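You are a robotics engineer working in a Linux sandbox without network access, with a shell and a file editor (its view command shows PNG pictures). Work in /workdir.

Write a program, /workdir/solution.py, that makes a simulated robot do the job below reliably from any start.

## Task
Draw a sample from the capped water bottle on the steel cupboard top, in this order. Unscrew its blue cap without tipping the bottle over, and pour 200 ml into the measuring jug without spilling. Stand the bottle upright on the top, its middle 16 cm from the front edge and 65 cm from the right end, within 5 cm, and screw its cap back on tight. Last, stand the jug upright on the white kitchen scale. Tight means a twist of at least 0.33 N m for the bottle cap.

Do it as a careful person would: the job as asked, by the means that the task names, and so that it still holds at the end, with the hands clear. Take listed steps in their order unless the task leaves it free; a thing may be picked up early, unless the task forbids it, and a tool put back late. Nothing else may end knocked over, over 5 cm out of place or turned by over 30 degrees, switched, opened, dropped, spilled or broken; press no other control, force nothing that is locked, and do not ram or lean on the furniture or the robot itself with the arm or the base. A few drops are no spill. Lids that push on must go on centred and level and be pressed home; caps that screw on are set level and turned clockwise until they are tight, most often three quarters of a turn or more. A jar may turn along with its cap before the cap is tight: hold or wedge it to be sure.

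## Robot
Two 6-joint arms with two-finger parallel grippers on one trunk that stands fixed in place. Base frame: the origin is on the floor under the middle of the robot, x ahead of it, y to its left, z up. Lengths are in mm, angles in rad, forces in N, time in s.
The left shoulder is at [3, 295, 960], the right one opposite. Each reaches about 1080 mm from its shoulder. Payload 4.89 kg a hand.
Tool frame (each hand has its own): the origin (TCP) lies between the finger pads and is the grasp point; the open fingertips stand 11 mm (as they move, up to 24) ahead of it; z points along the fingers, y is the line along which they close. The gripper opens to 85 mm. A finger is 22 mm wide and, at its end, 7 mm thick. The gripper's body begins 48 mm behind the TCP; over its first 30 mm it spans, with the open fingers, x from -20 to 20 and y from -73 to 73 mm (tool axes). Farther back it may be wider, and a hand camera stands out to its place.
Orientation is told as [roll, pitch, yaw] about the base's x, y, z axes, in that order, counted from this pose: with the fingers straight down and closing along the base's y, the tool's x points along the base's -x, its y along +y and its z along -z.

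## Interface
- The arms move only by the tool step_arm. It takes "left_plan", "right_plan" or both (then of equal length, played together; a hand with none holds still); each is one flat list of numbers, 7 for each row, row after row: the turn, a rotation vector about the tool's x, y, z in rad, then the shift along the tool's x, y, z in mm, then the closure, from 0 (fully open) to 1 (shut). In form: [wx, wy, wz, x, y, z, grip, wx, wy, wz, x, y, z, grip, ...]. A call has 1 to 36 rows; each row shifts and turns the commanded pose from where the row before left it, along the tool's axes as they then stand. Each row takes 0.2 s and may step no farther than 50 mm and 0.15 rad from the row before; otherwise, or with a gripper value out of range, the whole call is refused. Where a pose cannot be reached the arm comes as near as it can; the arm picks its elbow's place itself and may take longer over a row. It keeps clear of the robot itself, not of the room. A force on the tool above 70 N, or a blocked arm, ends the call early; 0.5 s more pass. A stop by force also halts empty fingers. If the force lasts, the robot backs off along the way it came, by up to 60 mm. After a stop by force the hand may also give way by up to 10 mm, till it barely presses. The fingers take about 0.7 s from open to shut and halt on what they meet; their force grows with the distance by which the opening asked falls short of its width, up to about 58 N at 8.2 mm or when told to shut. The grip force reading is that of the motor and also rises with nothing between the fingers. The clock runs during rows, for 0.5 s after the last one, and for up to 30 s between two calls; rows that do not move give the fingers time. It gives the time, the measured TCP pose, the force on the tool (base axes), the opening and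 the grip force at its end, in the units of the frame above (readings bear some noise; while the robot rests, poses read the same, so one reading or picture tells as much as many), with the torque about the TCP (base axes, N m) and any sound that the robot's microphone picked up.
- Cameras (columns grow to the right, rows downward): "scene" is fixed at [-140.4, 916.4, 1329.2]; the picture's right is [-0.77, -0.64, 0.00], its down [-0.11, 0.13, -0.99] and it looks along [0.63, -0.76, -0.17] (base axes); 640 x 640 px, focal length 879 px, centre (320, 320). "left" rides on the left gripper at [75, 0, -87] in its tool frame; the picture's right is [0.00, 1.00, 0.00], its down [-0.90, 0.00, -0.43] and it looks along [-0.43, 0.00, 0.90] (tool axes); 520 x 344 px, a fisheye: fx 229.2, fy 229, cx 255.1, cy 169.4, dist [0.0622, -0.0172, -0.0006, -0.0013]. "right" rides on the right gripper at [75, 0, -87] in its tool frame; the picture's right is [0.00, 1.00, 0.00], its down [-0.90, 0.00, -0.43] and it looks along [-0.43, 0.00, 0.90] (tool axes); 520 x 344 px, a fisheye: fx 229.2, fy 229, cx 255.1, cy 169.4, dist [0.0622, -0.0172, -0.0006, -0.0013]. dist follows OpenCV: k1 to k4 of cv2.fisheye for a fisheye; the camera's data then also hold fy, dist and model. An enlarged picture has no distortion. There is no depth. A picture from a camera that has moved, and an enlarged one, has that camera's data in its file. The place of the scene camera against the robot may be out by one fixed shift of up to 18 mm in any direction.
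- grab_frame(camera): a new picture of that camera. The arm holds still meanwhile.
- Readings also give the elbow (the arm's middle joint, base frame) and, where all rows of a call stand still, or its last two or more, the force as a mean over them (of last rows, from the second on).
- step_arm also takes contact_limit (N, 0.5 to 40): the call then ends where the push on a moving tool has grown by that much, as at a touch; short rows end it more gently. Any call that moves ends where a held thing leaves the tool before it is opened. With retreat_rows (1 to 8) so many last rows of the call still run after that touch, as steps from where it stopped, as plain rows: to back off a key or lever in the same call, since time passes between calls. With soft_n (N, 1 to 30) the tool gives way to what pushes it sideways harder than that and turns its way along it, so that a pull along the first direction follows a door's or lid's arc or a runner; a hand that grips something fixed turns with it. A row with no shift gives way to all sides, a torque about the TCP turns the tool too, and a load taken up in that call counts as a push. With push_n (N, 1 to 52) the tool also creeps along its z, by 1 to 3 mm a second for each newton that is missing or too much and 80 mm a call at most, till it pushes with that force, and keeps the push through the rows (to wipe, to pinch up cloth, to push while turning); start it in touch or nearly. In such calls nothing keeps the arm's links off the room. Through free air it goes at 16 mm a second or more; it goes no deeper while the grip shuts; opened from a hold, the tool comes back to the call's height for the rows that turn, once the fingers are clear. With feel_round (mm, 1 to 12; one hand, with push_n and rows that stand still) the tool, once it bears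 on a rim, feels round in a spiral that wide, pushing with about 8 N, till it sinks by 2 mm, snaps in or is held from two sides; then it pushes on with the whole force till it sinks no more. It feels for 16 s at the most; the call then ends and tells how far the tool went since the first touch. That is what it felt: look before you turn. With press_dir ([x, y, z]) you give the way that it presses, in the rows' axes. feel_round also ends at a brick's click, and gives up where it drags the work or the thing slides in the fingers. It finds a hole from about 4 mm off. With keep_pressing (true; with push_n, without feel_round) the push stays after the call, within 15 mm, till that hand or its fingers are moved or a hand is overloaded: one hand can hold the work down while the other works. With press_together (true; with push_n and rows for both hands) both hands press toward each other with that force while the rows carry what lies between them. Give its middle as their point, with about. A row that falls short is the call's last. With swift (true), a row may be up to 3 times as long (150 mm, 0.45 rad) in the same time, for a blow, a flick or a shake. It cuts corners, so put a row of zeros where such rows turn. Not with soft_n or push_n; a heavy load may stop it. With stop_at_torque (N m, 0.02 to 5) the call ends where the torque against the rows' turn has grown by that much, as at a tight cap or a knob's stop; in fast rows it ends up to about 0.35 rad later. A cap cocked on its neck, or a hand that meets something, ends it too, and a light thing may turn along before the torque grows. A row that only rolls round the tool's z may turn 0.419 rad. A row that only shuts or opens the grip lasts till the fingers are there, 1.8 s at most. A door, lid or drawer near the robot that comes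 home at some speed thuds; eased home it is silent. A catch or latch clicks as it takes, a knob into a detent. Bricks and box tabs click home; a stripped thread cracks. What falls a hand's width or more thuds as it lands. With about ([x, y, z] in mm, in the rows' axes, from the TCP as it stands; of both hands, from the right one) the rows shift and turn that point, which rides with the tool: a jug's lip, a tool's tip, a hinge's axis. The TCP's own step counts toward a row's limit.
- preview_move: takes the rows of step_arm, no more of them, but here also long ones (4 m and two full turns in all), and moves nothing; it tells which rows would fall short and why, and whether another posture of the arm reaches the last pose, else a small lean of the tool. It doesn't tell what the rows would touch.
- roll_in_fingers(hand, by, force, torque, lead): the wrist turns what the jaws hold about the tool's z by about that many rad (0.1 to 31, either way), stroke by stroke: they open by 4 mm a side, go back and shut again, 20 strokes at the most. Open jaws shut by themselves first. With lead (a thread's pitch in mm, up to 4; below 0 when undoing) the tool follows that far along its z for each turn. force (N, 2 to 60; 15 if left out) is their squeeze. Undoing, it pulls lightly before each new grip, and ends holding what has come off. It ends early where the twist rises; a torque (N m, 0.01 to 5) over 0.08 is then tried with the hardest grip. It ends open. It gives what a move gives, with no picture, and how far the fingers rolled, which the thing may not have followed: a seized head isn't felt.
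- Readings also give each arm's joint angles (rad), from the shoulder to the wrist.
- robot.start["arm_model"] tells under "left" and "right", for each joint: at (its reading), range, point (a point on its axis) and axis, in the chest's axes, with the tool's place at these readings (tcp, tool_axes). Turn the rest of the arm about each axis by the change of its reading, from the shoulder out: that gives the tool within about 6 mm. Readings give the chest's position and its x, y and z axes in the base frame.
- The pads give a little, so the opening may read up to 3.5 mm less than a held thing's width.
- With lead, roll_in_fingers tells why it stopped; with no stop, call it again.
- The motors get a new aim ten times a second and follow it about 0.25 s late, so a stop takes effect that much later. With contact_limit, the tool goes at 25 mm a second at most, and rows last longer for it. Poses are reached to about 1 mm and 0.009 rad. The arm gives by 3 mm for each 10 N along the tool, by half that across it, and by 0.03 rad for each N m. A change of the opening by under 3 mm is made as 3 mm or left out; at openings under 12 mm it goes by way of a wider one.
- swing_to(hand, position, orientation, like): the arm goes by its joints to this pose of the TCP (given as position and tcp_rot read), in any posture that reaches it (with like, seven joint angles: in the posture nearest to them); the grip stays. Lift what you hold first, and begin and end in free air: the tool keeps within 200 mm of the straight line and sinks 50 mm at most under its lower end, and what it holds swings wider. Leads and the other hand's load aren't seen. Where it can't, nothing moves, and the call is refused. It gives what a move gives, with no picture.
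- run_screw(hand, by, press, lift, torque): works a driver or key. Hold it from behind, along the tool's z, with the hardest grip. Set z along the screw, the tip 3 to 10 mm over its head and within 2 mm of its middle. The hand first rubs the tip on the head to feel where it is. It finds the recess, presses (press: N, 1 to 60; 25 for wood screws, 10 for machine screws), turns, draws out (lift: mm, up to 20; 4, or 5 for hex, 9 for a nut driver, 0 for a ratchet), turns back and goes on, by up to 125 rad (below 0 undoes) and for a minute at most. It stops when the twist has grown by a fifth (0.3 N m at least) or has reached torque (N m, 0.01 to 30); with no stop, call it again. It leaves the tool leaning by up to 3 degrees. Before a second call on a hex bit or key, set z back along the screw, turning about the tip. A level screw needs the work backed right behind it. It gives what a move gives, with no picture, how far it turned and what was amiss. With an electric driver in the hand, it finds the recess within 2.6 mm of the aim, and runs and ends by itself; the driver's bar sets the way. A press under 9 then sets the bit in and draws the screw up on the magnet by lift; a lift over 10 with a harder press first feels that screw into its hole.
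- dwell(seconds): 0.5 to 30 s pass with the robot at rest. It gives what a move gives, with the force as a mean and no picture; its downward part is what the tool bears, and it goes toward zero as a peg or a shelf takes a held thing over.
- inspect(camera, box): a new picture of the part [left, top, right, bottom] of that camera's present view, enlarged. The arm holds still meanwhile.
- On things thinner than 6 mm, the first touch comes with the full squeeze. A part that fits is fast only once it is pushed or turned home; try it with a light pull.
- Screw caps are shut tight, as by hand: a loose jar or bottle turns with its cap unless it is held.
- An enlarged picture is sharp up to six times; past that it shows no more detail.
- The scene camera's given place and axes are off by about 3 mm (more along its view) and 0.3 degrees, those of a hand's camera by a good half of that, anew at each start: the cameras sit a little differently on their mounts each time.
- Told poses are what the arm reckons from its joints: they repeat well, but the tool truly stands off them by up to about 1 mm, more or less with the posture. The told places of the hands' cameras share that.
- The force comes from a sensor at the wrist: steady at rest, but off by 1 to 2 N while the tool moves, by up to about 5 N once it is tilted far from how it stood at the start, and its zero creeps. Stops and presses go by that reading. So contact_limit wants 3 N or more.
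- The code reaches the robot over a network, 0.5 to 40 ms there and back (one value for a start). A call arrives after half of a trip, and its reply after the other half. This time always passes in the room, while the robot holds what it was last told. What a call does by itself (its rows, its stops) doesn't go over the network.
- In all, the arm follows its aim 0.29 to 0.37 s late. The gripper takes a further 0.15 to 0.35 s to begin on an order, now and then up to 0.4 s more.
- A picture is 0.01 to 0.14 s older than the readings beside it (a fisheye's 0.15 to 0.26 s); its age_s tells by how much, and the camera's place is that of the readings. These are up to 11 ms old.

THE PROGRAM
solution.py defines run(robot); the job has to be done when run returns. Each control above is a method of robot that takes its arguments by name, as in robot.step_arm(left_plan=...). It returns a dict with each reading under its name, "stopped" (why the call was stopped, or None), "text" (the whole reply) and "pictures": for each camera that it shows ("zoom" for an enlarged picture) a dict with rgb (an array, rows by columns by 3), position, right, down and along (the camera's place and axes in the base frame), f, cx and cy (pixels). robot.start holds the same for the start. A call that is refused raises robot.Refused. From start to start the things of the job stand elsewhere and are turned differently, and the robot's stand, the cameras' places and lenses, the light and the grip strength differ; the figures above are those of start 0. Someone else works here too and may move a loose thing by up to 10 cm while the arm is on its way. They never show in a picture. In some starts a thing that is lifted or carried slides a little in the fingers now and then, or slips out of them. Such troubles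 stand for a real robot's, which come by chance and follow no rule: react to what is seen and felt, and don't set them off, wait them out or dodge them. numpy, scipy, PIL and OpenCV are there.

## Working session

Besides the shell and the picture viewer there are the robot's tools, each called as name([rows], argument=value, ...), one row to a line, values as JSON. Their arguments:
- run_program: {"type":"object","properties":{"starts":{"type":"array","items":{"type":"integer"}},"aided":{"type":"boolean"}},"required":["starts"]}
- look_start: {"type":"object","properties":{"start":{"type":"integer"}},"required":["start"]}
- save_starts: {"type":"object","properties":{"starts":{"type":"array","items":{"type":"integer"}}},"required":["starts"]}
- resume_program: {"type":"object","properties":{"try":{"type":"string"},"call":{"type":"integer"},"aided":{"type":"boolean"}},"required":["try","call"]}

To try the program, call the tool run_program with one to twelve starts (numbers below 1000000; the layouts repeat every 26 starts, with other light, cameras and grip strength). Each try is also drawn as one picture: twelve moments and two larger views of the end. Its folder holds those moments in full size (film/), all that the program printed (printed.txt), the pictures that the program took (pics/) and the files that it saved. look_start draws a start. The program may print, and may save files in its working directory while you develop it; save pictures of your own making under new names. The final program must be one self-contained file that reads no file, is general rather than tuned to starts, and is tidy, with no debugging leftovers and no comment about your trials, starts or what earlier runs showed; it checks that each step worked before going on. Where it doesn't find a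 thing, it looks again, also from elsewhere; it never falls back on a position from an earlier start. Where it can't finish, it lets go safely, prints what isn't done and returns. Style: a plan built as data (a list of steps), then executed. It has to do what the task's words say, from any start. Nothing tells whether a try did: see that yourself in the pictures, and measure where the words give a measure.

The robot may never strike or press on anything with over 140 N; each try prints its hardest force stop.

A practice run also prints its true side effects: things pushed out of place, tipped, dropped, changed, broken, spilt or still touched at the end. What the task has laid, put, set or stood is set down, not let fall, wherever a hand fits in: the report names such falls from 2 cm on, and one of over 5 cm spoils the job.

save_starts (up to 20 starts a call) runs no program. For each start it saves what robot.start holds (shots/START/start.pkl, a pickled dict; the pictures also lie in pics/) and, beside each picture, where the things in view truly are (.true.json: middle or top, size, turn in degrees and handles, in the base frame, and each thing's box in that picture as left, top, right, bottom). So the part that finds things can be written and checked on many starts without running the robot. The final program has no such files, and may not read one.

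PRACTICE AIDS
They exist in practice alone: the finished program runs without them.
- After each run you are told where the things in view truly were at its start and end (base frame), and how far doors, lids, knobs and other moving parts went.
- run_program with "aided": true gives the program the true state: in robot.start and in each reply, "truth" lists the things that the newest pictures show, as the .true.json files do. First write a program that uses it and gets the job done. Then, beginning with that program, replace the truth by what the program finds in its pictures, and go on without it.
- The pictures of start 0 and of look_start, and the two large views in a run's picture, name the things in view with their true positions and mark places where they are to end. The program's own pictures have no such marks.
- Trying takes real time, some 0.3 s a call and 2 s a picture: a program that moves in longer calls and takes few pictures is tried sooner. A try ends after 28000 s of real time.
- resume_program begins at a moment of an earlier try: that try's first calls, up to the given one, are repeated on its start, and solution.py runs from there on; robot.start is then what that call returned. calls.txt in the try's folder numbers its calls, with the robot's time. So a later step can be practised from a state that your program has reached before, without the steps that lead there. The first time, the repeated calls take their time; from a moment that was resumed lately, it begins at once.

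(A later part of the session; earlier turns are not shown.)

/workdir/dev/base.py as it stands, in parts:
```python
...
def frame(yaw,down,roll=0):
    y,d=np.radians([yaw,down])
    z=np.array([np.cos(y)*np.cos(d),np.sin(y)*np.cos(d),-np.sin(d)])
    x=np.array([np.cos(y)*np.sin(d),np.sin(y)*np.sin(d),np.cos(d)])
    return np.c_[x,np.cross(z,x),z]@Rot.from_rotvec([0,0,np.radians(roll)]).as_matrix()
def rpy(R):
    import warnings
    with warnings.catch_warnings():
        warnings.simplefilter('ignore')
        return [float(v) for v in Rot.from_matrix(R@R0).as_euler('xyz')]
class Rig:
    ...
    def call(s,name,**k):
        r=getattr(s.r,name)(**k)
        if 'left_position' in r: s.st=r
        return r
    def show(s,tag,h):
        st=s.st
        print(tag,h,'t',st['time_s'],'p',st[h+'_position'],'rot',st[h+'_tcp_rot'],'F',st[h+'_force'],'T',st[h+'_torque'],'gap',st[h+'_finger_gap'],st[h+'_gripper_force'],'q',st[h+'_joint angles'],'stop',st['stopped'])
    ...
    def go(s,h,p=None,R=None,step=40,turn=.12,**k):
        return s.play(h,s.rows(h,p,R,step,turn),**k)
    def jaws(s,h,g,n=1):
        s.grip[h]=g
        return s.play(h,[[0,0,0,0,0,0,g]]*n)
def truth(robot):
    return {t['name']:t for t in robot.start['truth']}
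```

```bash
cd /workdir/runs/003_start2; ls . pics film; head -c 5000 printed.txt; cat calls.txt | cut -c1-150
```

```text
.:
calls.txt
film
film.png
pics
printed.txt
solution.py

film:
00_0s.png
01_0s.png
02_7s.png
03_7s.png
04_14s.png
05_14s.png
06_19s.png
07_19s.png
08_24s.png
09_24s.png
10_26s.png
11_26s.png

pics:
000_left.json
000_left.png
000_right.json
000_right.png
000_scene.json
000_scene.png
001_zoom.json
001_zoom.png
002_zoom.json
002_zoom.png
004_right.json
004_right.png
005_zoom.json
005_zoom.png
007_right.json
007_right.png
008_zoom.json
008_zoom.png
012_left.json
012_left.png
[{'name': 'capped water bottle', 'centre': [685.0, -37.0, 1017.0], 'size': [65.0, 62.0, 234.0], 'yaw': 52.0, 'tilt': 0, 'foot_top_z': [900.0, 1134.0]}, {'name': 'measuring jug', 'centre': [860.0, 20.0, 972.0], 'size': [173.0, 120.0, 145.0], 'yaw': 18.0, 'tilt': 0, 'foot_top_z': [900.0, 1045.0], 'handles': [[936.0, 45.0, 980.0]]}, {'name': 'packing cupboard top', 'top': [842.0, -50.0, 900.0], 'size': [1390.0, 576.0], 'yaw': -90.0}, {'name': 'kitchen scale pan', 'top': [665.0, 244.0, 918.0], 'size': [146.0, 140.0], 'yaw': 180.0}, {'name': 'bottle cap', 'centre': [685.0, -37.0, 1130.0], 'size': [32.0, 31.0, 14.0], 'yaw': 52.0, 'tilt': 0, 'foot_top_z': [1123.0, 1137.0]}]
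3.05 times; it has an f, cx and cy of its own
{'position': array([ 833. , -694.5, 1366.1]), 'right': array([0.962, 0.275, 0.   ]), 'down': array([ 0.063, -0.222, -0.973]), 'along': array([-0.268,  0.935, -0.231]), 'f': 1833.4, 'cx': 182.9, 'cy': -121.9, 'age_s': 0.042} (640, 640, 3)
look right t 2.0 p [650.3, -150.1, 1299.8] rot [0.0, -0.435, 0.257] F [-0.2, -0.1, -0.1] T [0.01, -0.03, 0.01] gap 85.1 0.1 q [0.213, 0.145, 0.0, 1.176, 1.758, 1.552, -0.04] stop None
time_s: 2.0
left_position: [350.7, 166.8, 1318.9]
left_tcp_rot: [0.0, 0.0, 0.0]
left_force: [0.4, -0.4, -0.4]
left_torque: [0.06, 0.05, 0.01]
left_finger_gap: 85.1
left_gripper_force: 0.2
left_joint angles: [0.363, -0.199, 0.0, 1.281, 1.082, 1.571, 0.361]
left_elbow: [-20.9, 442.9, 1377.1]
right_position: [650.3, -150.1, 1299.8]
right_tcp_rot: [0.0, -0.435, 0.257]
right_force: [-0.2, -0.1, -0.1]
right_torque: [0.01, -0.03, 0.01]
right_finger_gap: 85.1
right_gripper_force: 0.1
right_joint angles: [0.213, 0.145, 0.0, 1.176, 1.758, 1.552, -0.04]
right_elbow: [119.0, -400.0, 1380.9]
right joints allow a turn about the tool's z of: [2.967, -2.967]
chest position: [0.2, 0.1, 960.0]
chest axes: [[1.0, 0.0001, 0.0], [-0.0001, 1.0, -0.0001], [0.0, 0.0001, 1.0]] dict_keys([])
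taken
1.93 times; it has an f, cx and cy of its own
{'position': array([ 549.5, -177.8, 1347.5]), 'right': array([-0.255,  0.967,  0.002]), 'down': array([0.616, 0.161, 0.771]), 'along': array([ 0.745,  0.198, -0.637]), 'f': 442.7, 'cx': 168.7, 'cy': 258.3, 'age_s': 0.192} (520, 520, 3)
look right t 3.8 p [799.3, -58.5, 1250.6] rot [0.002, -0.607, 0.351] F [0.0, -0.9, 0.7] T [0.07, 0.04, 0.1] gap 85.1 0.2 q [0.278, 0.497, 0.0, 0.923, 2.026, 1.527, -0.059] stop None
park right t 7.4 p [450.2, -451.2, 1298.1] rot [0.002, -0.009, 0.002] F [-0.1, -0.3, -0.3] T [0.04, 0.0, 0.0] gap 85.1 0.0 q [-0.433, -0.215, 0.0, 1.353, 1.147, 1.566, -0.435] stop None
swing left t 11.1 p [499.9, 150.1, 1249.7] rot [-1.648, 1.569, 0.884] F [-0.8, -2.5, -1.2] T [-0.06, -0.23, 0.47] gap 85.1 0.1 q [-0.01, -0.367, 0.0, 1.955, 0.019, -0.951, -0.002] stop None
time_s: 11.1
left_position: [499.9, 150.1, 1249.7]
left_tcp_rot: [-1.648, 1.569, 0.884]
left_force: [-0.8, -2.5, -1.2]
left_torque: [-0.06, -0.23, 0.47]
left_finger_gap: 85.1
left_gripper_force: 0.1
left_joint angles: [-0.01, -0.367, 0.0, 1.955, 0.019, -0.951, -0.002]
left_elbow: [-91.9, 411.1, 1357.0]
right_position: [450.6, -451.6, 1298.3]
right_tcp_rot: [0.0, -0.005, 0.002]
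right_force: [0.1, 0.1, -0.2]
right_torque: [-0.01, 0.01, -0.01]
right_finger_gap: 85.1
right_gripper_force: 0.1
right_joint angles: [-0.431, -0.211, 0.0, 1.351, 1.145, 1.569, -0.433]
right_elbow: [-17.9, -375.9, 1376.0]
chest position: [0.2, 0.0, 960.0]
chest axes: [[1.0, 0.0, -0.0001], [0.0, 1.0, 0.0], [0.0001, 0.0, 1.0]]
dwell left t 13.7 p [499.8, 150.1, 1249.9] rot [-0.876, 1.569, 1.656] F [-0.7, -2.5, -1.2] T [-0.06, -0.24, 0.47] gap 85.1 0.0 q [-0.01, -0.365, 0.0, 1.953, 0.016, -0.953, -0.003] stop None
dwell left t 16.2 p [499.8, 150.1, 1249.9] rot [-0.88, 1.569, 1.653] F [-0.7, -2.6, -1.2] T [-0.06, -0.24, 0.47] gap 85.1 0.0 q [-0.01, -0.365, 0.0, 1.953, 0.016, -0.953, -0.003] stop None
dwell left t 18.7 p [499.8, 150.1, 1249.9] rot [-0.881, 1.569, 1.651] F [-0.9, -2.5, -1.2] T [-0.06, -0.25, 0.49] gap 85.1 0.1 q [-0.01, -0.365, 0.0, 1.953, 0.016, -0.953, -0.003] stop None
dwell left t 21.3 p [499.8, 150.1, 1249.9] rot [-0.871, 1.569, 1.662] F [-0.7, -2.7, -1.3] T [-0.07, -0.26, 0.49] gap 85.1 0.0 q [-0.01, -0.365, 0.0, 1.953, 0.016, -0.953, -0.002] stop None
dwell left t 23.8 p [499.8, 150.1, 1249.9] rot [-0.883, 1.569, 1.649] F [-0.6, -2.5, -1.0] T [-0.03, -0.22, 0.45] gap 85.1 0.1 q [-0.01, -0.365, 0.0, 1.953, 0.016, -0.953, -0.003] stop None
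dwell left t 26.3 p [499.8, 150.1, 1249.9] rot [-0.873, 1.569, 1.66] F [-0.6, -2.6, -1.4] T [-0.07, -0.27, 0.46] gap 85.1 0.0 q [-0.01, -0.365, 0.0, 1.953, 0.016, -0.953, -0.002] stop None
time_s: 26.3
left_position: [499.8, 150.1, 1249.9]
left_tcp_rot: [-0.873, 1.569, 1.66]
left_force: [-0.6, -2.6, -1.4]
left_mean force: [-0.64, -2.52, -1.28]
left_torque: [-0.07, -0.27, 0.46]
left_finger_gap: 85.1
left_gripper_force: 0.0
left_joint angles: [-0.01, -0.365, 0.0, 1.953, 0.016, -0.953, -0.002]
left_elbow: [-92.0, 411.9, 1357.1]
right_position: [450.5, -451.7, 1298.4]
right_t1 0.1 s inspect
2 0.1 s inspect
3 2.0 s step_arm
4 2.1 s grab_frame
5 2.1 s inspect
6 3.8 s step_arm
7 3.8 s grab_frame
8 3.9 s inspect
9 7.4 s step_arm
10 11.1 s swing_to
11 11.1 s grab_frame
12 13.7 s dwell
13 16.2 s dwell
14 18.7 s dwell
15 21.3 s dwell
16 23.8 s dwell
17 26.3 s dwell
```

View /workdir/runs/003_start2/film.png

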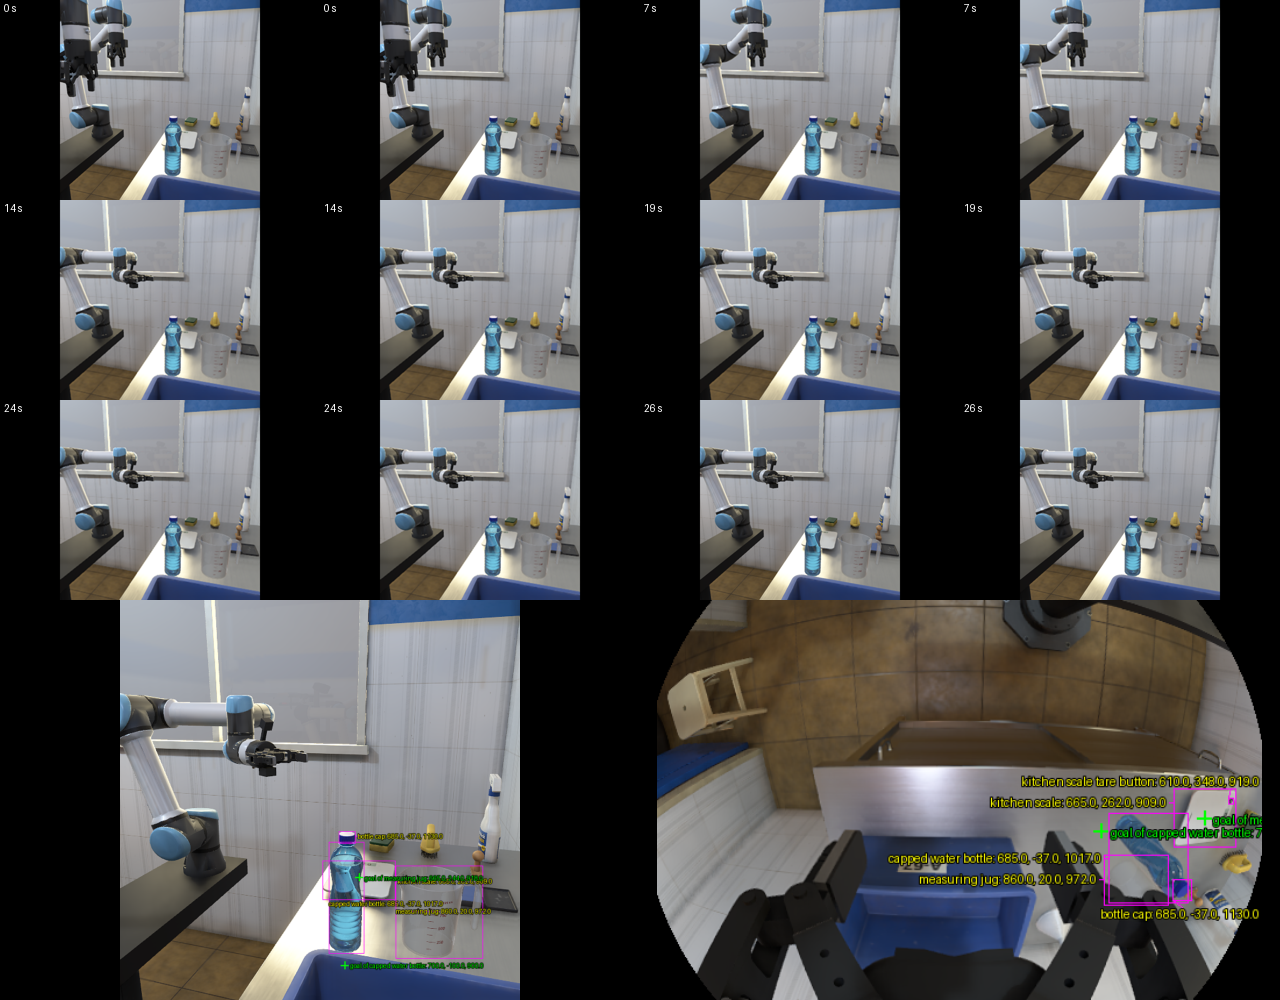

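```bash
cd /workdir/dev; cat > mont.py <<'EOF'
import sys
from PIL import Image, ImageDraw
def mont(files,out,cols=3,w=None):
    ims=[Image.open(f).convert('RGB') if isinstance(f,str) else Image.fromarray(f) for f in files]
    if w: ims=[i.resize((w,round(i.height*w/i.width)),Image.LANCZOS) for i in ims]
    W=max(i.width for i in ims); rows=[ims[k:k+cols] for k in range(0,len(ims),cols)]
    H=[max(i.height for i in r) for r in rows]
    im=Image.new('RGB',(W*min(cols,len(ims)),sum(H))); y=0;k=0
    for r,h in zip(rows,H):
        for j,i in enumerate(r):
            im.paste(i,(j*W,y))
            if isinstance(files[k],str): ImageDraw.Draw(im).text((j*W+3,y+3),'/'.join(files[k].split('/')[-3::2]),fill=(255,0,0))
            k+=1
        y+=h
    im.save(out)
if __name__=='__main__':
    mont(sys.argv[4:],sys.argv[1],int(sys.argv[2]),int(sys.argv[3]) or None)
EOF
P=../runs/003_start2/pics; python3 mont.py /tmp/a.png 3 0 $P/001_zoom.png $P/002_zoom.png $P/005_zoom.png $P/008_zoom.png $P/004_right.png $P/012_left.png
```

```text
(no output)
```

View /tmp/a.png

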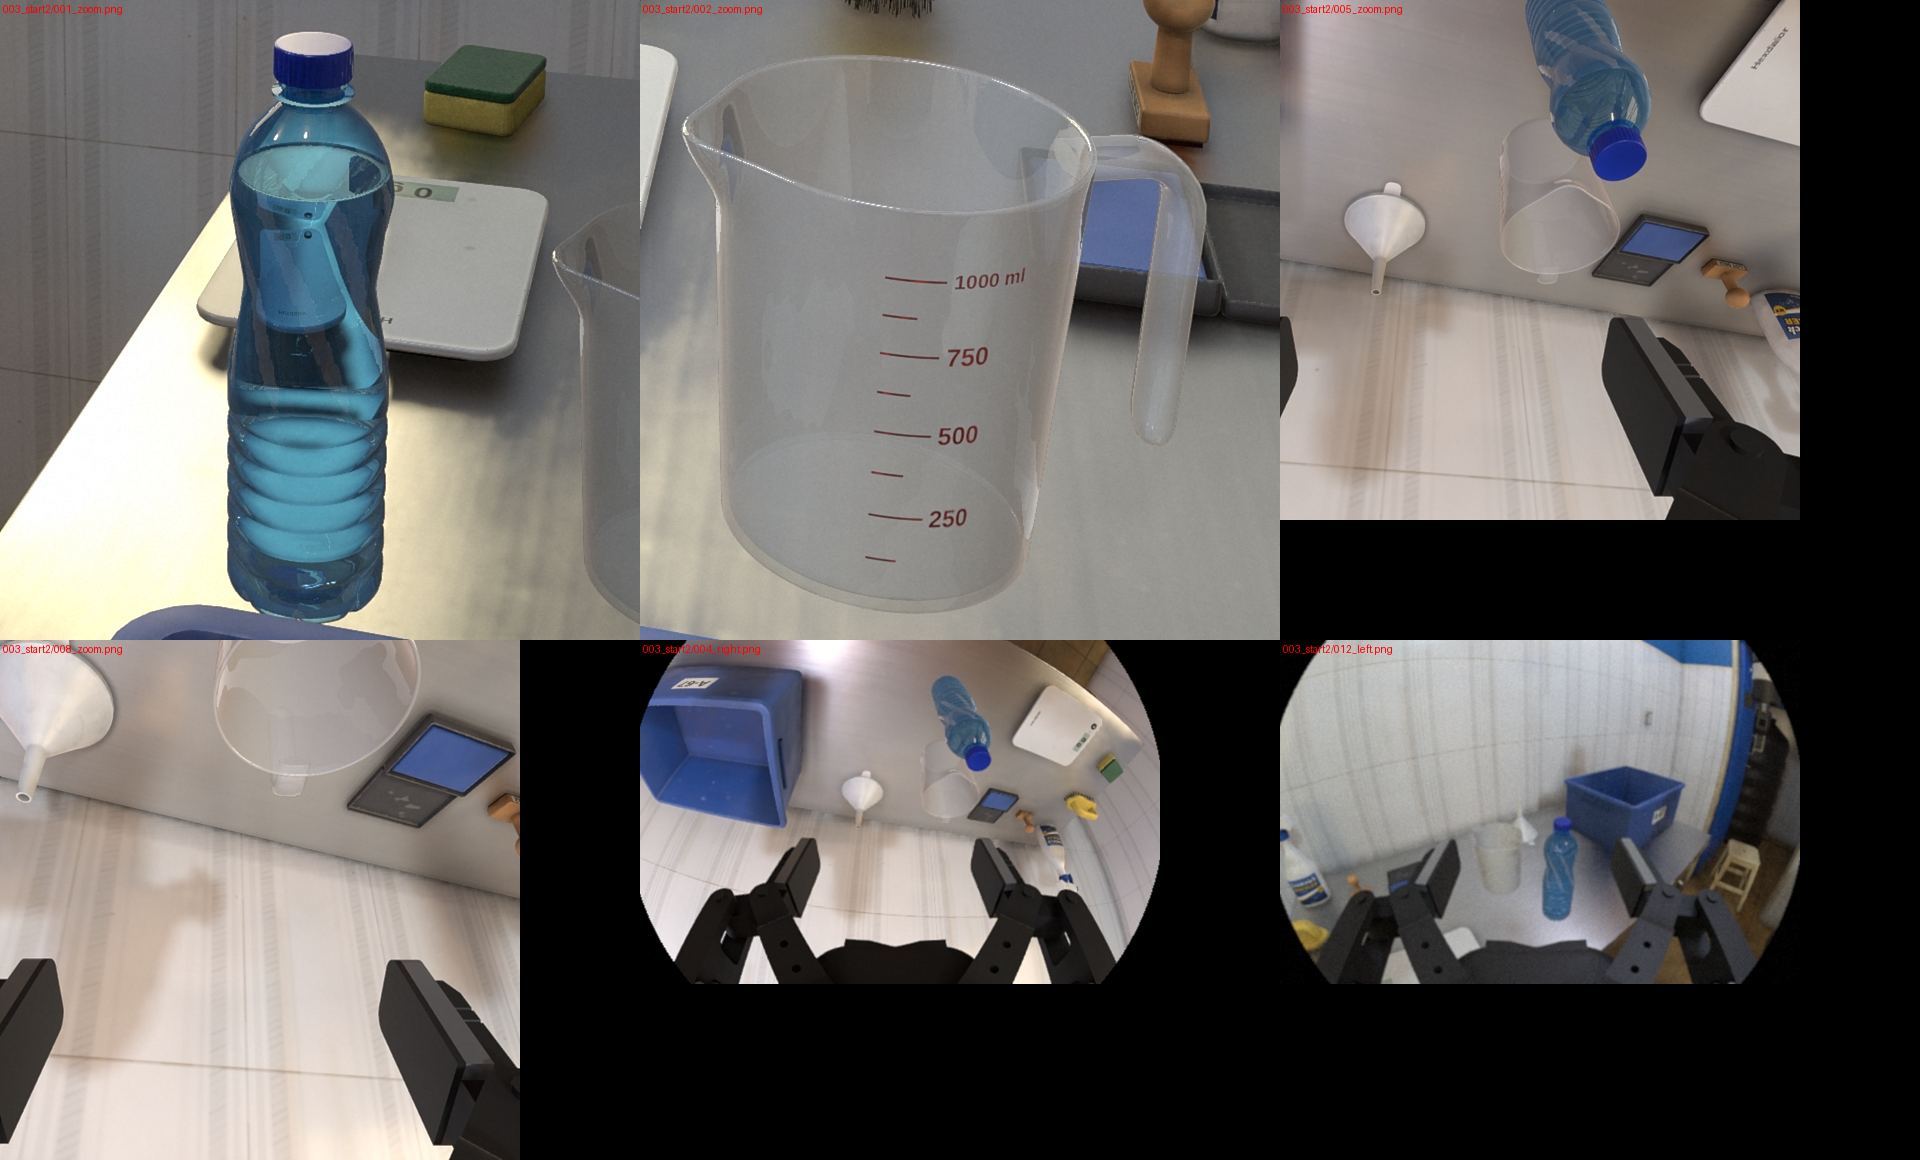

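```bash
cd /workdir/dev; cat > cam.py <<'EOF'
import json, numpy as np, cv2
from PIL import Image
def load(f):
    d=json.load(open(f.replace('.png','.json')))
    for k in ('position','right','down','along','dist'):
        if k in d: d[k]=np.array(d[k],float)
    d['rgb']=np.array(Image.open(f).convert('RGB')); return d
def proj(c,P):
    v=(np.asarray(P,float)-c['position'])@np.c_[c['right'],c['down'],c['along']]
    if 'dist' in c:
        r=np.hypot(v[...,0],v[...,1])+1e-9; t=np.arctan2(r,v[...,2]); k=c['dist']
        s=t*(1+k[0]*t**2+k[1]*t**4+k[2]*t**6+k[3]*t**8)/r
    else: s=1/v[...,2]
    return np.stack([c['cx']+c['f']*v[...,0]*s,c['cy']+c.get('fy',c['f'])*v[...,1]*s],-1)
def warp(c,P):
    uv=proj(c,P).astype(np.float32); return cv2.remap(c['rgb'],uv[...,0],uv[...,1],cv2.INTER_LINEAR)
def side(c,xy,half,z0,z1,s=4):
    d=np.r_[np.array(xy)-c['position'][:2],0]; d/=np.linalg.norm(d); r=np.cross(d,[0,0,1])
    U,Z=np.meshgrid(np.arange(-half,half,1/s),np.arange(z1,z0,-1/s))
    im=warp(c,np.r_[xy,0]+U[...,None]*r+Z[...,None]*np.array([0,0,1])).copy()
    for z in range(int(np.ceil(z0/10)*10),z1,10):
        y=int((z1-z)*s); cv2.line(im,(0,y),(12,y),(255,255,0)); cv2.putText(im,str(z-900),(14,y+4),0,.35,(255,255,0))
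    for u in range(-int(half//10)*10,half,10):
        x=int((u+half)*s); cv2.line(im,(x,0),(x,10),(255,255,0)); cv2.putText(im,str(u),(x-8,22),0,.35,(255,255,0))
    return im
EOF
python3 -c "
from cam import *; from mont import mont
P='../runs/003_start2/pics/'
c=load(P+'001_zoom.png'); a=side(c,[685,-37],55,880,1160)
r=a.astype(int); m=(r[...,2]-r[...,0]>18)
for z in range(900,1145,5):
    x=np.where(m[(1160-z)*4,40:])[0]
    if len(x): print(z-900,(x.min()+40)/4-55,(x.max()+40)/4-55,(x.max()-x.min())/4,end=' | ')
b=side(load(P+'002_zoom.png'),[860,20],120,860,1090)
Image.fromarray(np.hstack([a,np.pad(b,((0,a.shape[0]-b.shape[0]),(0,0),(0,0)))])).save('/tmp/a.png')
"
```

```text
0 -14.5 38.75 53.25 | 5 -17.5 41.5 59.0 | 10 -19.25 42.5 61.75 | 15 -19.5 43.0 62.5 | 20 -19.5 42.75 62.25 | 25 -19.25 42.75 62.0 | 30 -19.75 43.0 62.75 | 35 -19.0 42.75 61.75 | 40 -19.75 43.25 63.0 | 45 -19.75 43.0 62.75 | 50 -19.5 43.0 62.5 | 55 -20.0 43.25 63.25 | 60 -19.0 42.5 61.5 | 65 -19.75 43.25 63.0 | 70 -19.75 42.5 62.25 | 75 -19.25 43.0 62.25 | 80 -20.25 43.5 63.75 | 85 -18.75 41.0 59.75 | 90 -19.75 42.5 62.25 | 95 -20.0 43.0 63.0 | 100 -20.0 42.0 62.0 | 105 -20.25 41.75 62.0 | 110 -19.5 42.5 62.0 | 115 -17.25 41.5 58.75 | 120 -17.0 40.5 57.5 | 125 -16.25 39.5 55.75 | 130 -15.25 38.5 53.75 | 135 -14.5 36.25 50.75 | 140 -14.0 36.0 50.0 | 145 -14.25 36.25 50.5 | 150 -15.0 37.5 52.5 | 155 -14.5 39.0 53.5 | 160 -15.75 39.5 55.25 | 165 -16.5 40.0 56.5 | 170 -18.25 40.75 59.0 | 175 -19.0 40.0 59.0 | 180 -19.5 43.75 63.25 | 185 -19.75 43.0 62.75 | 190 -18.75 42.0 60.75 | 195 -17.75 40.75 58.5 | 200 -16.0 38.75 54.75 | 205 -13.5 36.25 49.75 | 210 -10.0 32.5 42.5 | 215 -5.0 28.0 33.0 | 220 -3.75 27.25 31.0 | 225 -2.0 26.5 28.5 | 230 -3.75 26.75 30.5 | 235 -3.75 27.0 30.75 | 240 -3.5 27.0 30.5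 | 
```

View /tmp/a.png

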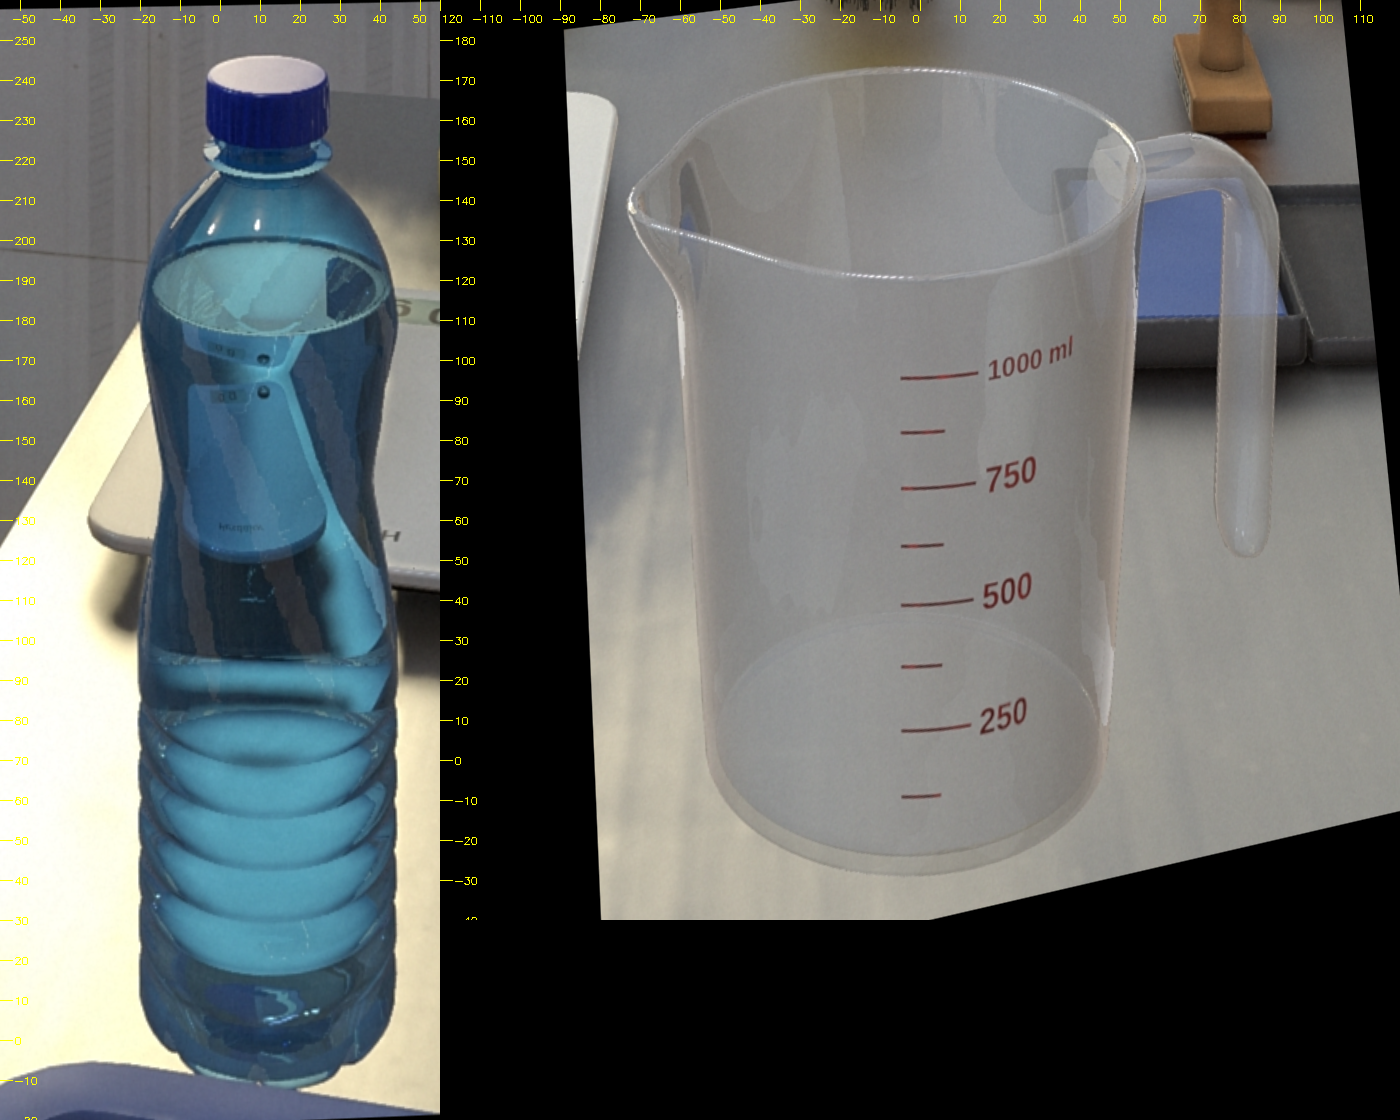

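```bash
cd /workdir/dev; cat >> base.py <<'EOF'
def zoom_at(g,cam,P,half):
    c=g.cam[cam] if cam in getattr(g,'cam',{}) else g.r.grab_frame(camera=cam)['pictures'][cam]
    if cam=='scene': g.cam={cam:c}
    v=(np.asarray(P,float)-c['position'])@np.c_[c['right'],c['down'],c['along']]
    u=np.array([c['cx'],c['cy']])+c['f']*v[:2]/v[2]; h=half*c['f']/v[2]
    u=np.clip(u,h,640-h)
    return g.r.inspect(camera=cam,box=[int(u[0]-h),int(u[1]-h),int(u[0]+h),int(u[1]+h)])
def weigh(g,h,s=2,tag=''):
    r=g.call('dwell',seconds=s); print('W',tag,r['time_s'],r[h+'_mean force'],r[h+'_torque'],r[h+'_position']); return r[h+'_mean force']
def extra(r):
    return [l for l in r['text'].split('\n') if not l.startswith(('left_','right_','chest','time_s'))]
EOF
cat > e2.py <<'EOF'
def run(robot):
    g=Rig(robot); T=truth(robot)
    b=np.array(T['capped water bottle']['centre']); b[2]=900
    up=np.array([0,0,1.])
    g.go('right',[450,-450,1300],frame(0,90,180))
    g.call('swing_to',hand='left',position=[500,150,1250],orientation=rpy(frame(-35,0)),like=[0,-.4,0,2,0,-1,0])
    R=frame(-35,0); G=b+138*up
    g.go('left',G-150*R[:,2],R); g.show('pre','left')
    weigh(g,'left',2,'empty'); weigh(g,'left',2,'empty')
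    robot.grab_frame(camera='left')
    g.go('left',G,R,step=20); g.show('at','left')
    weigh(g,'left',2,'empty')
    robot.grab_frame(camera='left')
    for w in (58,54,50,46):
        r=g.jaws('left',1-w/85); g.show('grip %d'%w,'left'); print(extra(r))
    weigh(g,'left',2,'gripped')
    robot.grab_frame(camera='left')
    C=b+231*up; Rc=frame(30,90,180)
    g.grip['right']=1-55/85
    g.go('right',C+70*up,Rc); g.show('above','right')
    robot.grab_frame(camera='right')
    g.go('right',C+8*up,Rc,step=15); g.show('cap','right')
    robot.grab_frame(camera='right')
    zoom_at(g,'scene',C,120)
    r=g.call('roll_in_fingers',hand='right',by=-15,force=30,lead=-3,torque=1.5); g.show('rolled','right'); g.show('','left'); print(extra(r))
    zoom_at(g,'scene',C,120)
EOF
cat base.py e2.py > ../solution.py
```

```text
(no output)
```

run_program(starts=[2], aided=true)

```text
start 2: the program ran to its end; ended at 71 s after 23 calls; force stops 0; side effects: sealed is still touched; sealed/cap is still touched; picture: runs/004_start2/film.png
truly, at the start (base frame, mm): capped water bottle middle [685.0, -37.0, 1017.0], turned 52.0 degrees; measuring jug middle [860.0, 20.0, 972.0], turned 18.0 degrees; packing cupboard top top [842.0, -50.0, 900.0], turned -90.0 degrees; kitchen scale pan top [665.0, 244.0, 918.0], turned 180.0 degrees; bottle cap middle [685.0, -37.0, 1130.0], turned 52.0 degrees
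truly, at the end (base frame, mm): capped water bottle middle [685.0, -37.0, 1017.0], turned 52.0 degrees; measuring jug middle [860.0, 20.0, 972.0], turned 18.0 degrees; packing cupboard top top [842.0, -50.0, 900.0], turned -90.0 degrees; kitchen scale pan top [665.0, 244.0, 918.0], turned 180.0 degrees; bottle cap middle [685.0, -38.0, 1139.0], turned -168.0 degrees; kitchen scale middle [665.0, 262.0, 909.0], turned 180.0 degrees; funnel middle [1008.0, -150.0, 962.0], turned 180.0 degrees; kitchen scale tare button middle [610.0, 348.0, 919.0], slid to -0.0 (shut 0.0, open 2.0); ink pad middle [978.0, 250.0, 908.0], turned -90.0 degrees
truly, parts that move: kitchen scale tare button slides from 0 (shut) to 2 (open) mm: -0 at the start, -0 to -0 on the way, -0 at the end
297, 0.12, 0.0, 2.119, 0.667, -1.258, -0.002] stop None
W empty 10.5 [-0.82, -1.92, -0.61] [0.0, -0.16, 0.44] [562.2, 48.7, 1038.1]
W empty 13.0 [-0.74, -1.94, -0.65] [0.0, -0.15, 0.43] [562.2, 48.7, 1038.1]
at left t 15.3 p [684.5, -37.7, 1038.3] rot [2.368, 1.565, -1.389] F [-0.8, -2.4, -1.4] T [-0.09, -0.26, 0.46] gap 85.1 0.0 q [0.386, 0.442, 0.0, 1.684, 0.56, -1.34, 0.005] stop None
W empty 17.9 [-0.74, -2.06, -1.12] [-0.07, -0.22, 0.38] [684.6, -37.5, 1038.3]
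grip 58 left t 19.2 p [684.6, -37.5, 1038.3] rot [2.422, 1.566, -1.337] F [-1.0, -2.1, -1.2] T [-0.07, -0.23, 0.45] gap 58.3 0.0 q [0.384, 0.442, 0.0, 1.684, 0.56, -1.337, 0.005] stop None
["left joints allow a turn about the tool's z of: [2.967, -2.967]"]
grip 54 left t 20.5 p [684.6, -37.3, 1038.4] rot [2.433, 1.564, -1.327] F [-0.7, -1.4, -0.5] T [-0.07, -0.22, 0.44] gap 55.3 3.6 q [0.384, 0.442, 0.0, 1.686, 0.562, -1.337, 0.005] stop None
["left joints allow a turn about the tool's z of: [2.967, -2.967]"]
grip 50 left t 22.2 p [684.5, -37.2, 1038.6] rot [2.496, 1.562, -1.262] F [-1.1, -1.4, -0.7] T [-0.07, -0.24, 0.44] gap 52.4 12.0 q [0.384, 0.442, 0.0, 1.688, 0.564, -1.337, 0.007] stop None
["left joints allow a turn about the tool's z of: [2.967, -2.967]"]
grip 46 left t 24.2 p [684.3, -37.0, 1038.7] rot [2.562, 1.56, -1.197] F [-0.9, -1.4, -1.0] T [-0.11, -0.28, 0.4] gap 50.4 23.4 q [0.384, 0.442, 0.0, 1.689, 0.567, -1.337, 0.007] stop None
["left joints allow a turn about the tool's z of: [2.967, -2.967]"]
W gripped 26.7 [-0.91, -1.56, -0.8] [-0.07, -0.24, 0.44] [684.3, -37.0, 1038.7]
above right t 30.0 p [684.0, -36.8, 1200.4] rot [-0.008, -0.002, 0.527] F [0.1, -0.4, -0.4] T [0.05, 0.0, 0.0] gap 55.3 0.1 q [0.368, 0.639, 0.0, 0.564, 1.206, 1.578, -0.159] stop None
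cap right t 31.8 p [684.0, -37.2, 1138.8] rot [0.003, -0.002, 0.525] F [0.0, -0.1, 0.1] T [0.02, -0.01, 0.01] gap 55.3 0.0 q [0.365, 0.579, 0.0, 0.826, 1.407, 1.567, -0.161] stop None
rolled right t 71.4 p [684.5, -37.5, 1148.0] rot [0.002, -0.002, 2.955] F [0.0, -0.1, -0.1] T [0.02, -0.01, -0.01] gap 30.8 58.6 q [0.365, 0.588, 0.0, 0.785, 1.372, 1.571, -2.59] stop it has come off its thread and is still held
 left t 71.4 p [684.3, -37.0, 1038.6] rot [2.454, 1.562, -1.305] F [-1.5, -2.2, 0.0] T [-0.03, -0.08, 0.48] gap 50.4 23.8 q [0.384, 0.442, 0.0, 1.688, 0.565, -1.337, 0.007] stop it has come off its thread and is still held
['fingers rolled: -8.727', 'strokes: 4', 'stopped: it has come off its thread and is still held']
```

```bash
cd /workdir/dev; P=../runs/004_start2/pics; ls $P | grep png; cat ../runs/004_start2/calls.txt | tr '\n' ';'; python3 mont.py /tmp/a.png 3 520 $P/00[1-9]_left.png $P/01*_left.png $P/01*_right.png $P/02*_right.png $P/*zoom.png
```

```text
000_left.png
000_right.png
000_scene.png
008_left.png
011_left.png
019_left.png
021_right.png
024_right.png
025_scene.png
026_zoom.png
029_zoom.png
1 2.1 s step_arm;2 5.8 s swing_to;3 7.9 s step_arm;4 10.5 s dwell;5 13.0 s dwell;6 13.0 s grab_frame;7 15.3 s step_arm;8 17.9 s dwell;9 17.9 s grab_frame;10 19.2 s step_arm;11 20.5 s step_arm;12 22.2 s step_arm;13 24.2 s step_arm;14 26.7 s dwell;15 26.7 s grab_frame;16 30.0 s step_arm;17 30.1 s grab_frame;18 31.8 s step_arm;19 31.8 s grab_frame;20 31.8 s grab_frame;21 31.9 s inspect;22 71.4 s roll_in_fingers;23 71.4 s inspect;Traceback (most recent call last):
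  File "/workdir/dev/mont.py", line 17, in <module>
    mont(sys.argv[4:],sys.argv[1],int(sys.argv[2]),int(sys.argv[3]) or None)
    ~~~~^^^^^^^^^^^^^^^^^^^^^^^^^^^^^^^^^^^^^^^^^^^^^^^^^^^^^^^^^^^^^^^^^^^^
  File "/workdir/dev/mont.py", line 4, in mont
    ims=[Image.open(f).convert('RGB') if isinstance(f,str) else Image.fromarray(f) for f in files]
         ~~~~~~~~~~^^^
    fp = builtins.open(filename, "rb")
FileNotFoundError: [Errno 2] No such file or directory: '../runs/004_start2/pics/01*_right.png'
```

View /tmp/a.png

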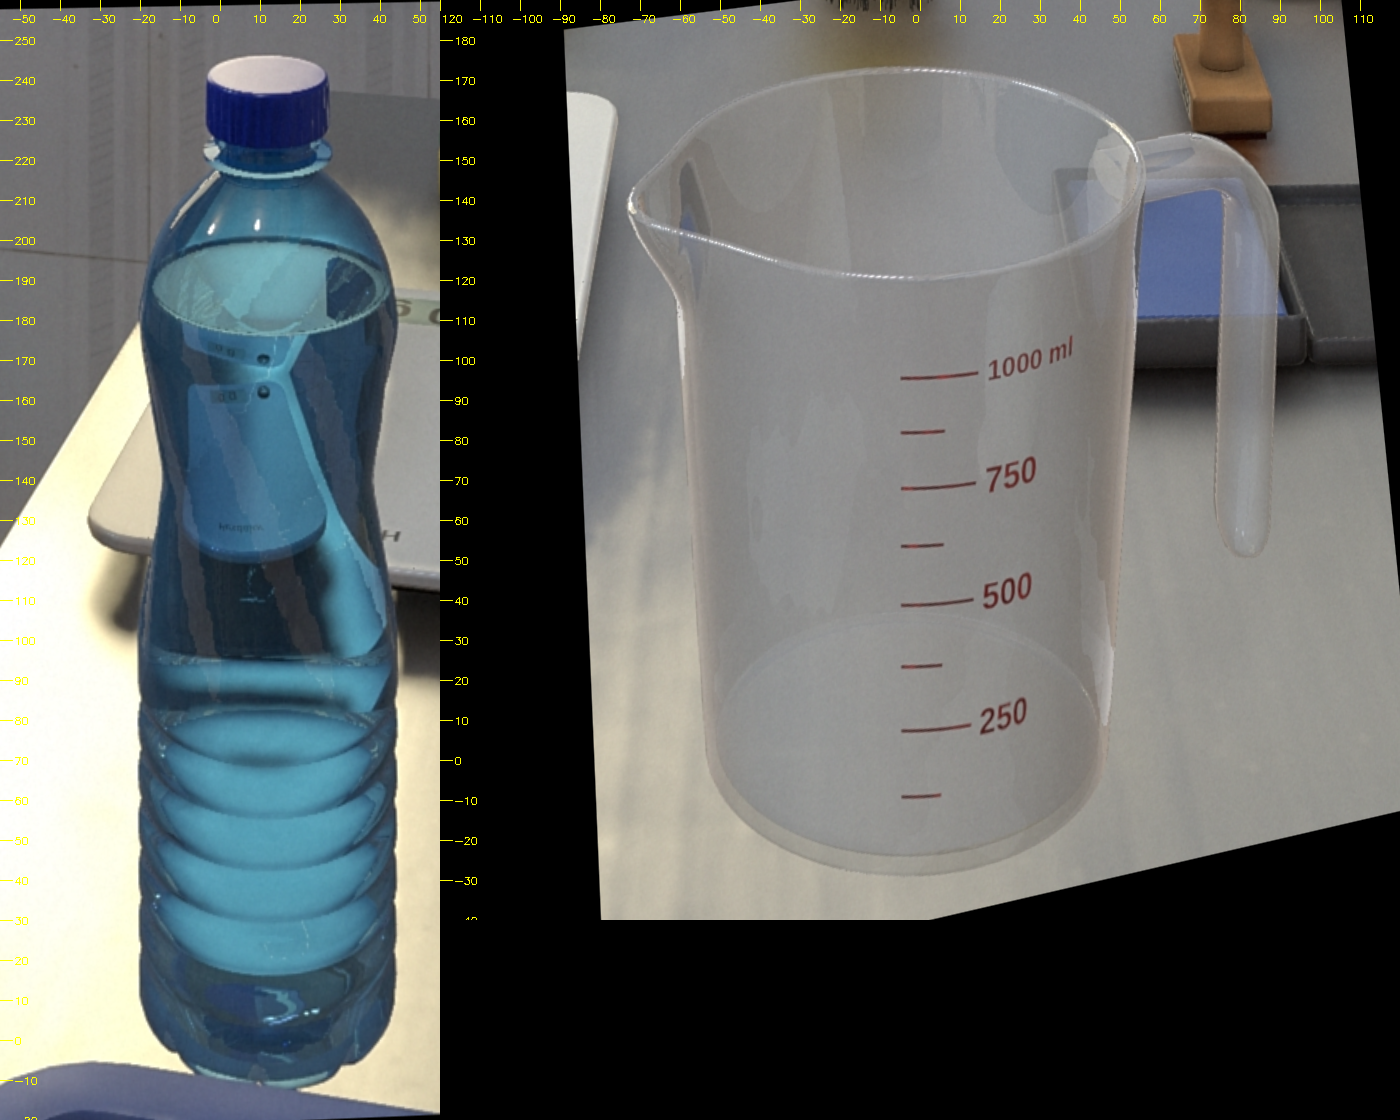

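```bash
cd /workdir/dev; P=../runs/004_start2/pics; python3 mont.py /tmp/a.png 4 480 $P/008_left.png $P/011_left.png $P/019_left.png $P/021_right.png $P/024_right.png $P/*zoom.png ../runs/004_start2/film/11*
```

```text
(no output)
```

View /tmp/a.png

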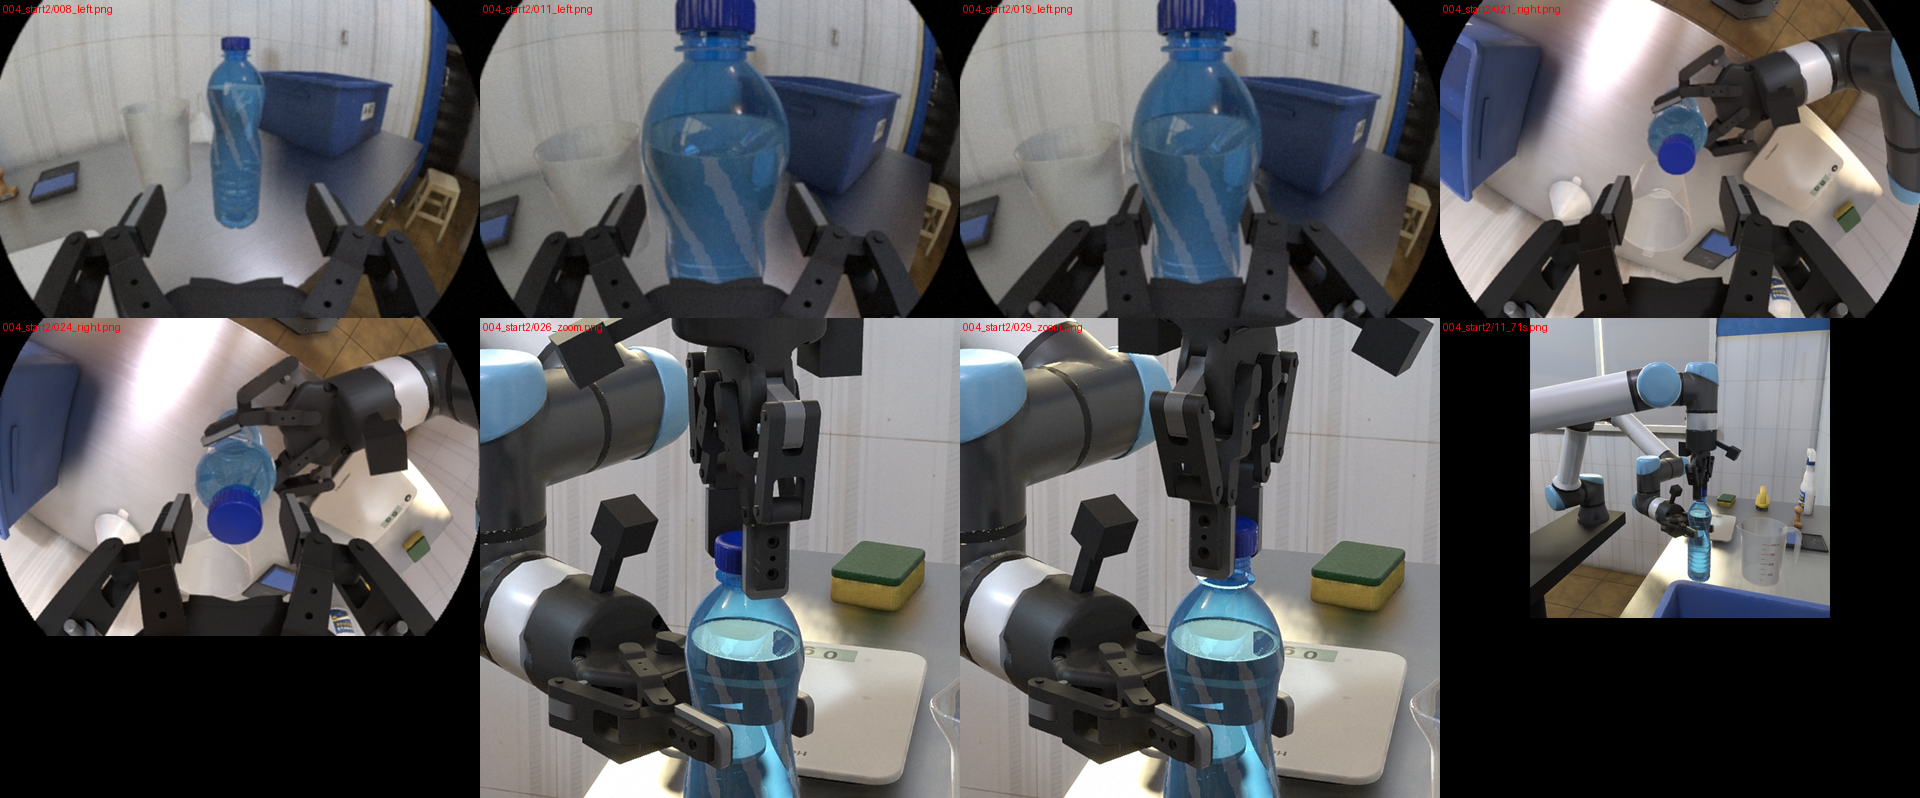

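```bash
cd /workdir/dev; cat > vol.py <<'EOF'
import numpy as np
PZ=[1,5,12,105,120,138,155,170,182,192,202,210,215,234]
PR=[22,28,30.5,30.5,27.8,24.6,26,29,30.8,29.5,25,18,11,11]
z=np.arange(1.25,234,.5); r=np.interp(z,PZ,PR)
def upright(h): return (np.pi*r**2*(z<h)).sum()*.5/1000
def held(t,head=0):
    t=np.radians(t); lvl=234*np.cos(t)-11*np.sin(t)+head
    u=np.clip((z*np.cos(t)-lvl)/np.sin(t)/r,-1,1)
    return (r*r*(np.arccos(u)-u*np.sqrt(1-u*u))).sum()*.5/1000
if __name__=='__main__':
    print([(h,round(upright(h))) for h in range(60,235,10)])
    print([(t,round(held(t))) for t in list(range(40,75,5))+list(range(75,100,1))])
EOF
python3 vol.py
cat > e3.py <<'EOF'
def run(robot):
    g=Rig(robot); g.grip={'left':1-46/85,'right':1.}
    up=np.array([0,0,1.]); J=np.array([860,20,1045.])
    p,R=g.pose('right'); g.go('right',p+50*up,step=10); g.show('off','right')
    g.go('right',[600,-300,1250],frame(30,90,180))
    robot.grab_frame(camera='left')
    p,_=g.pose('left'); R=frame(-35,0)
    g.go('left',p+15*up,R,step=8); g.show('lift','left'); weigh(g,'left',2,'low');weigh(g,'left',2,'low')
    robot.grab_frame(camera='left')
    A=p+100*up
    for k in range(3):
        g.go('left',A,R,step=20); weigh(g,'left',2,'A');weigh(g,'left',2,'A')
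        g.go('left',A+[0,0,60],R,step=20); weigh(g,'left',2,'A+')
    R=frame(-10,0); side=np.cross(R[:,2],up)
    def pose(t):
        Rt=frame(-10,0,t); lip=J+up*50-side*15
        return lip-Rt@np.array([96,11,0]),Rt
    P0=pose(45)[0]+up*130
    g.go('left',[*p[:2],P0[2]],R,step=25)
    g.go('left',P0,R,step=25); weigh(g,'left',2,'P0'); weigh(g,'left',2,'P0')
    P1,R1=pose(45); g.go('left',P1+up*60,R1,step=15,turn=.08);  weigh(g,'left',2,'45')
    zoom_at(g,'scene',J,160)
    for t in (55,60,65,70,74,77,80,82):
        P1,R1=pose(t); g.go('left',P1+up*max(0,75-t)*1.5,R1,step=10,turn=.04); print(extra(g.st)[1:])
        if t>=70: zoom_at(g,'scene',J,160)
        weigh(g,'left',2,t); weigh(g,'left',2,t)
    robot.grab_frame(camera='left')
    P1,R1=pose(45); g.go('left',P1+up*60,R1,step=15,turn=.08);  weigh(g,'left',2,'45')
    g.go('left',P0,R,step=25,turn=.08); weigh(g,'left',2,'P0'); weigh(g,'left',2,'P0')
    robot.grab_frame(camera='left')
    zoom_at(g,'scene',J-70*up,100)
    print(g.st.get('truth'))
EOF
cat base.py e3.py > ../solution.py
```

```text
[(60, 167), (70, 196), (80, 225), (90, 255), (100, 284), (110, 313), (120, 339), (130, 361), (140, 381), (150, 401), (160, 423), (170, 447), (180, 475), (190, 504), (200, 529), (210, 545), (220, 550), (230, 554)]
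[(40, 552), (45, 550), (50, 546), (55, 539), (60, 530), (65, 518), (70, 502), (75, 472), (76, 463), (77, 452), (78, 438), (79, 423), (80, 404), (81, 382), (82, 358), (83, 332), (84, 306), (85, 279), (86, 251), (87, 224), (88, 197), (89, 170), (90, 144), (91, 119), (92, 96), (93, 74), (94, 55), (95, 39), (96, 28), (97, 21), (98, 16), (99, 14)]
```

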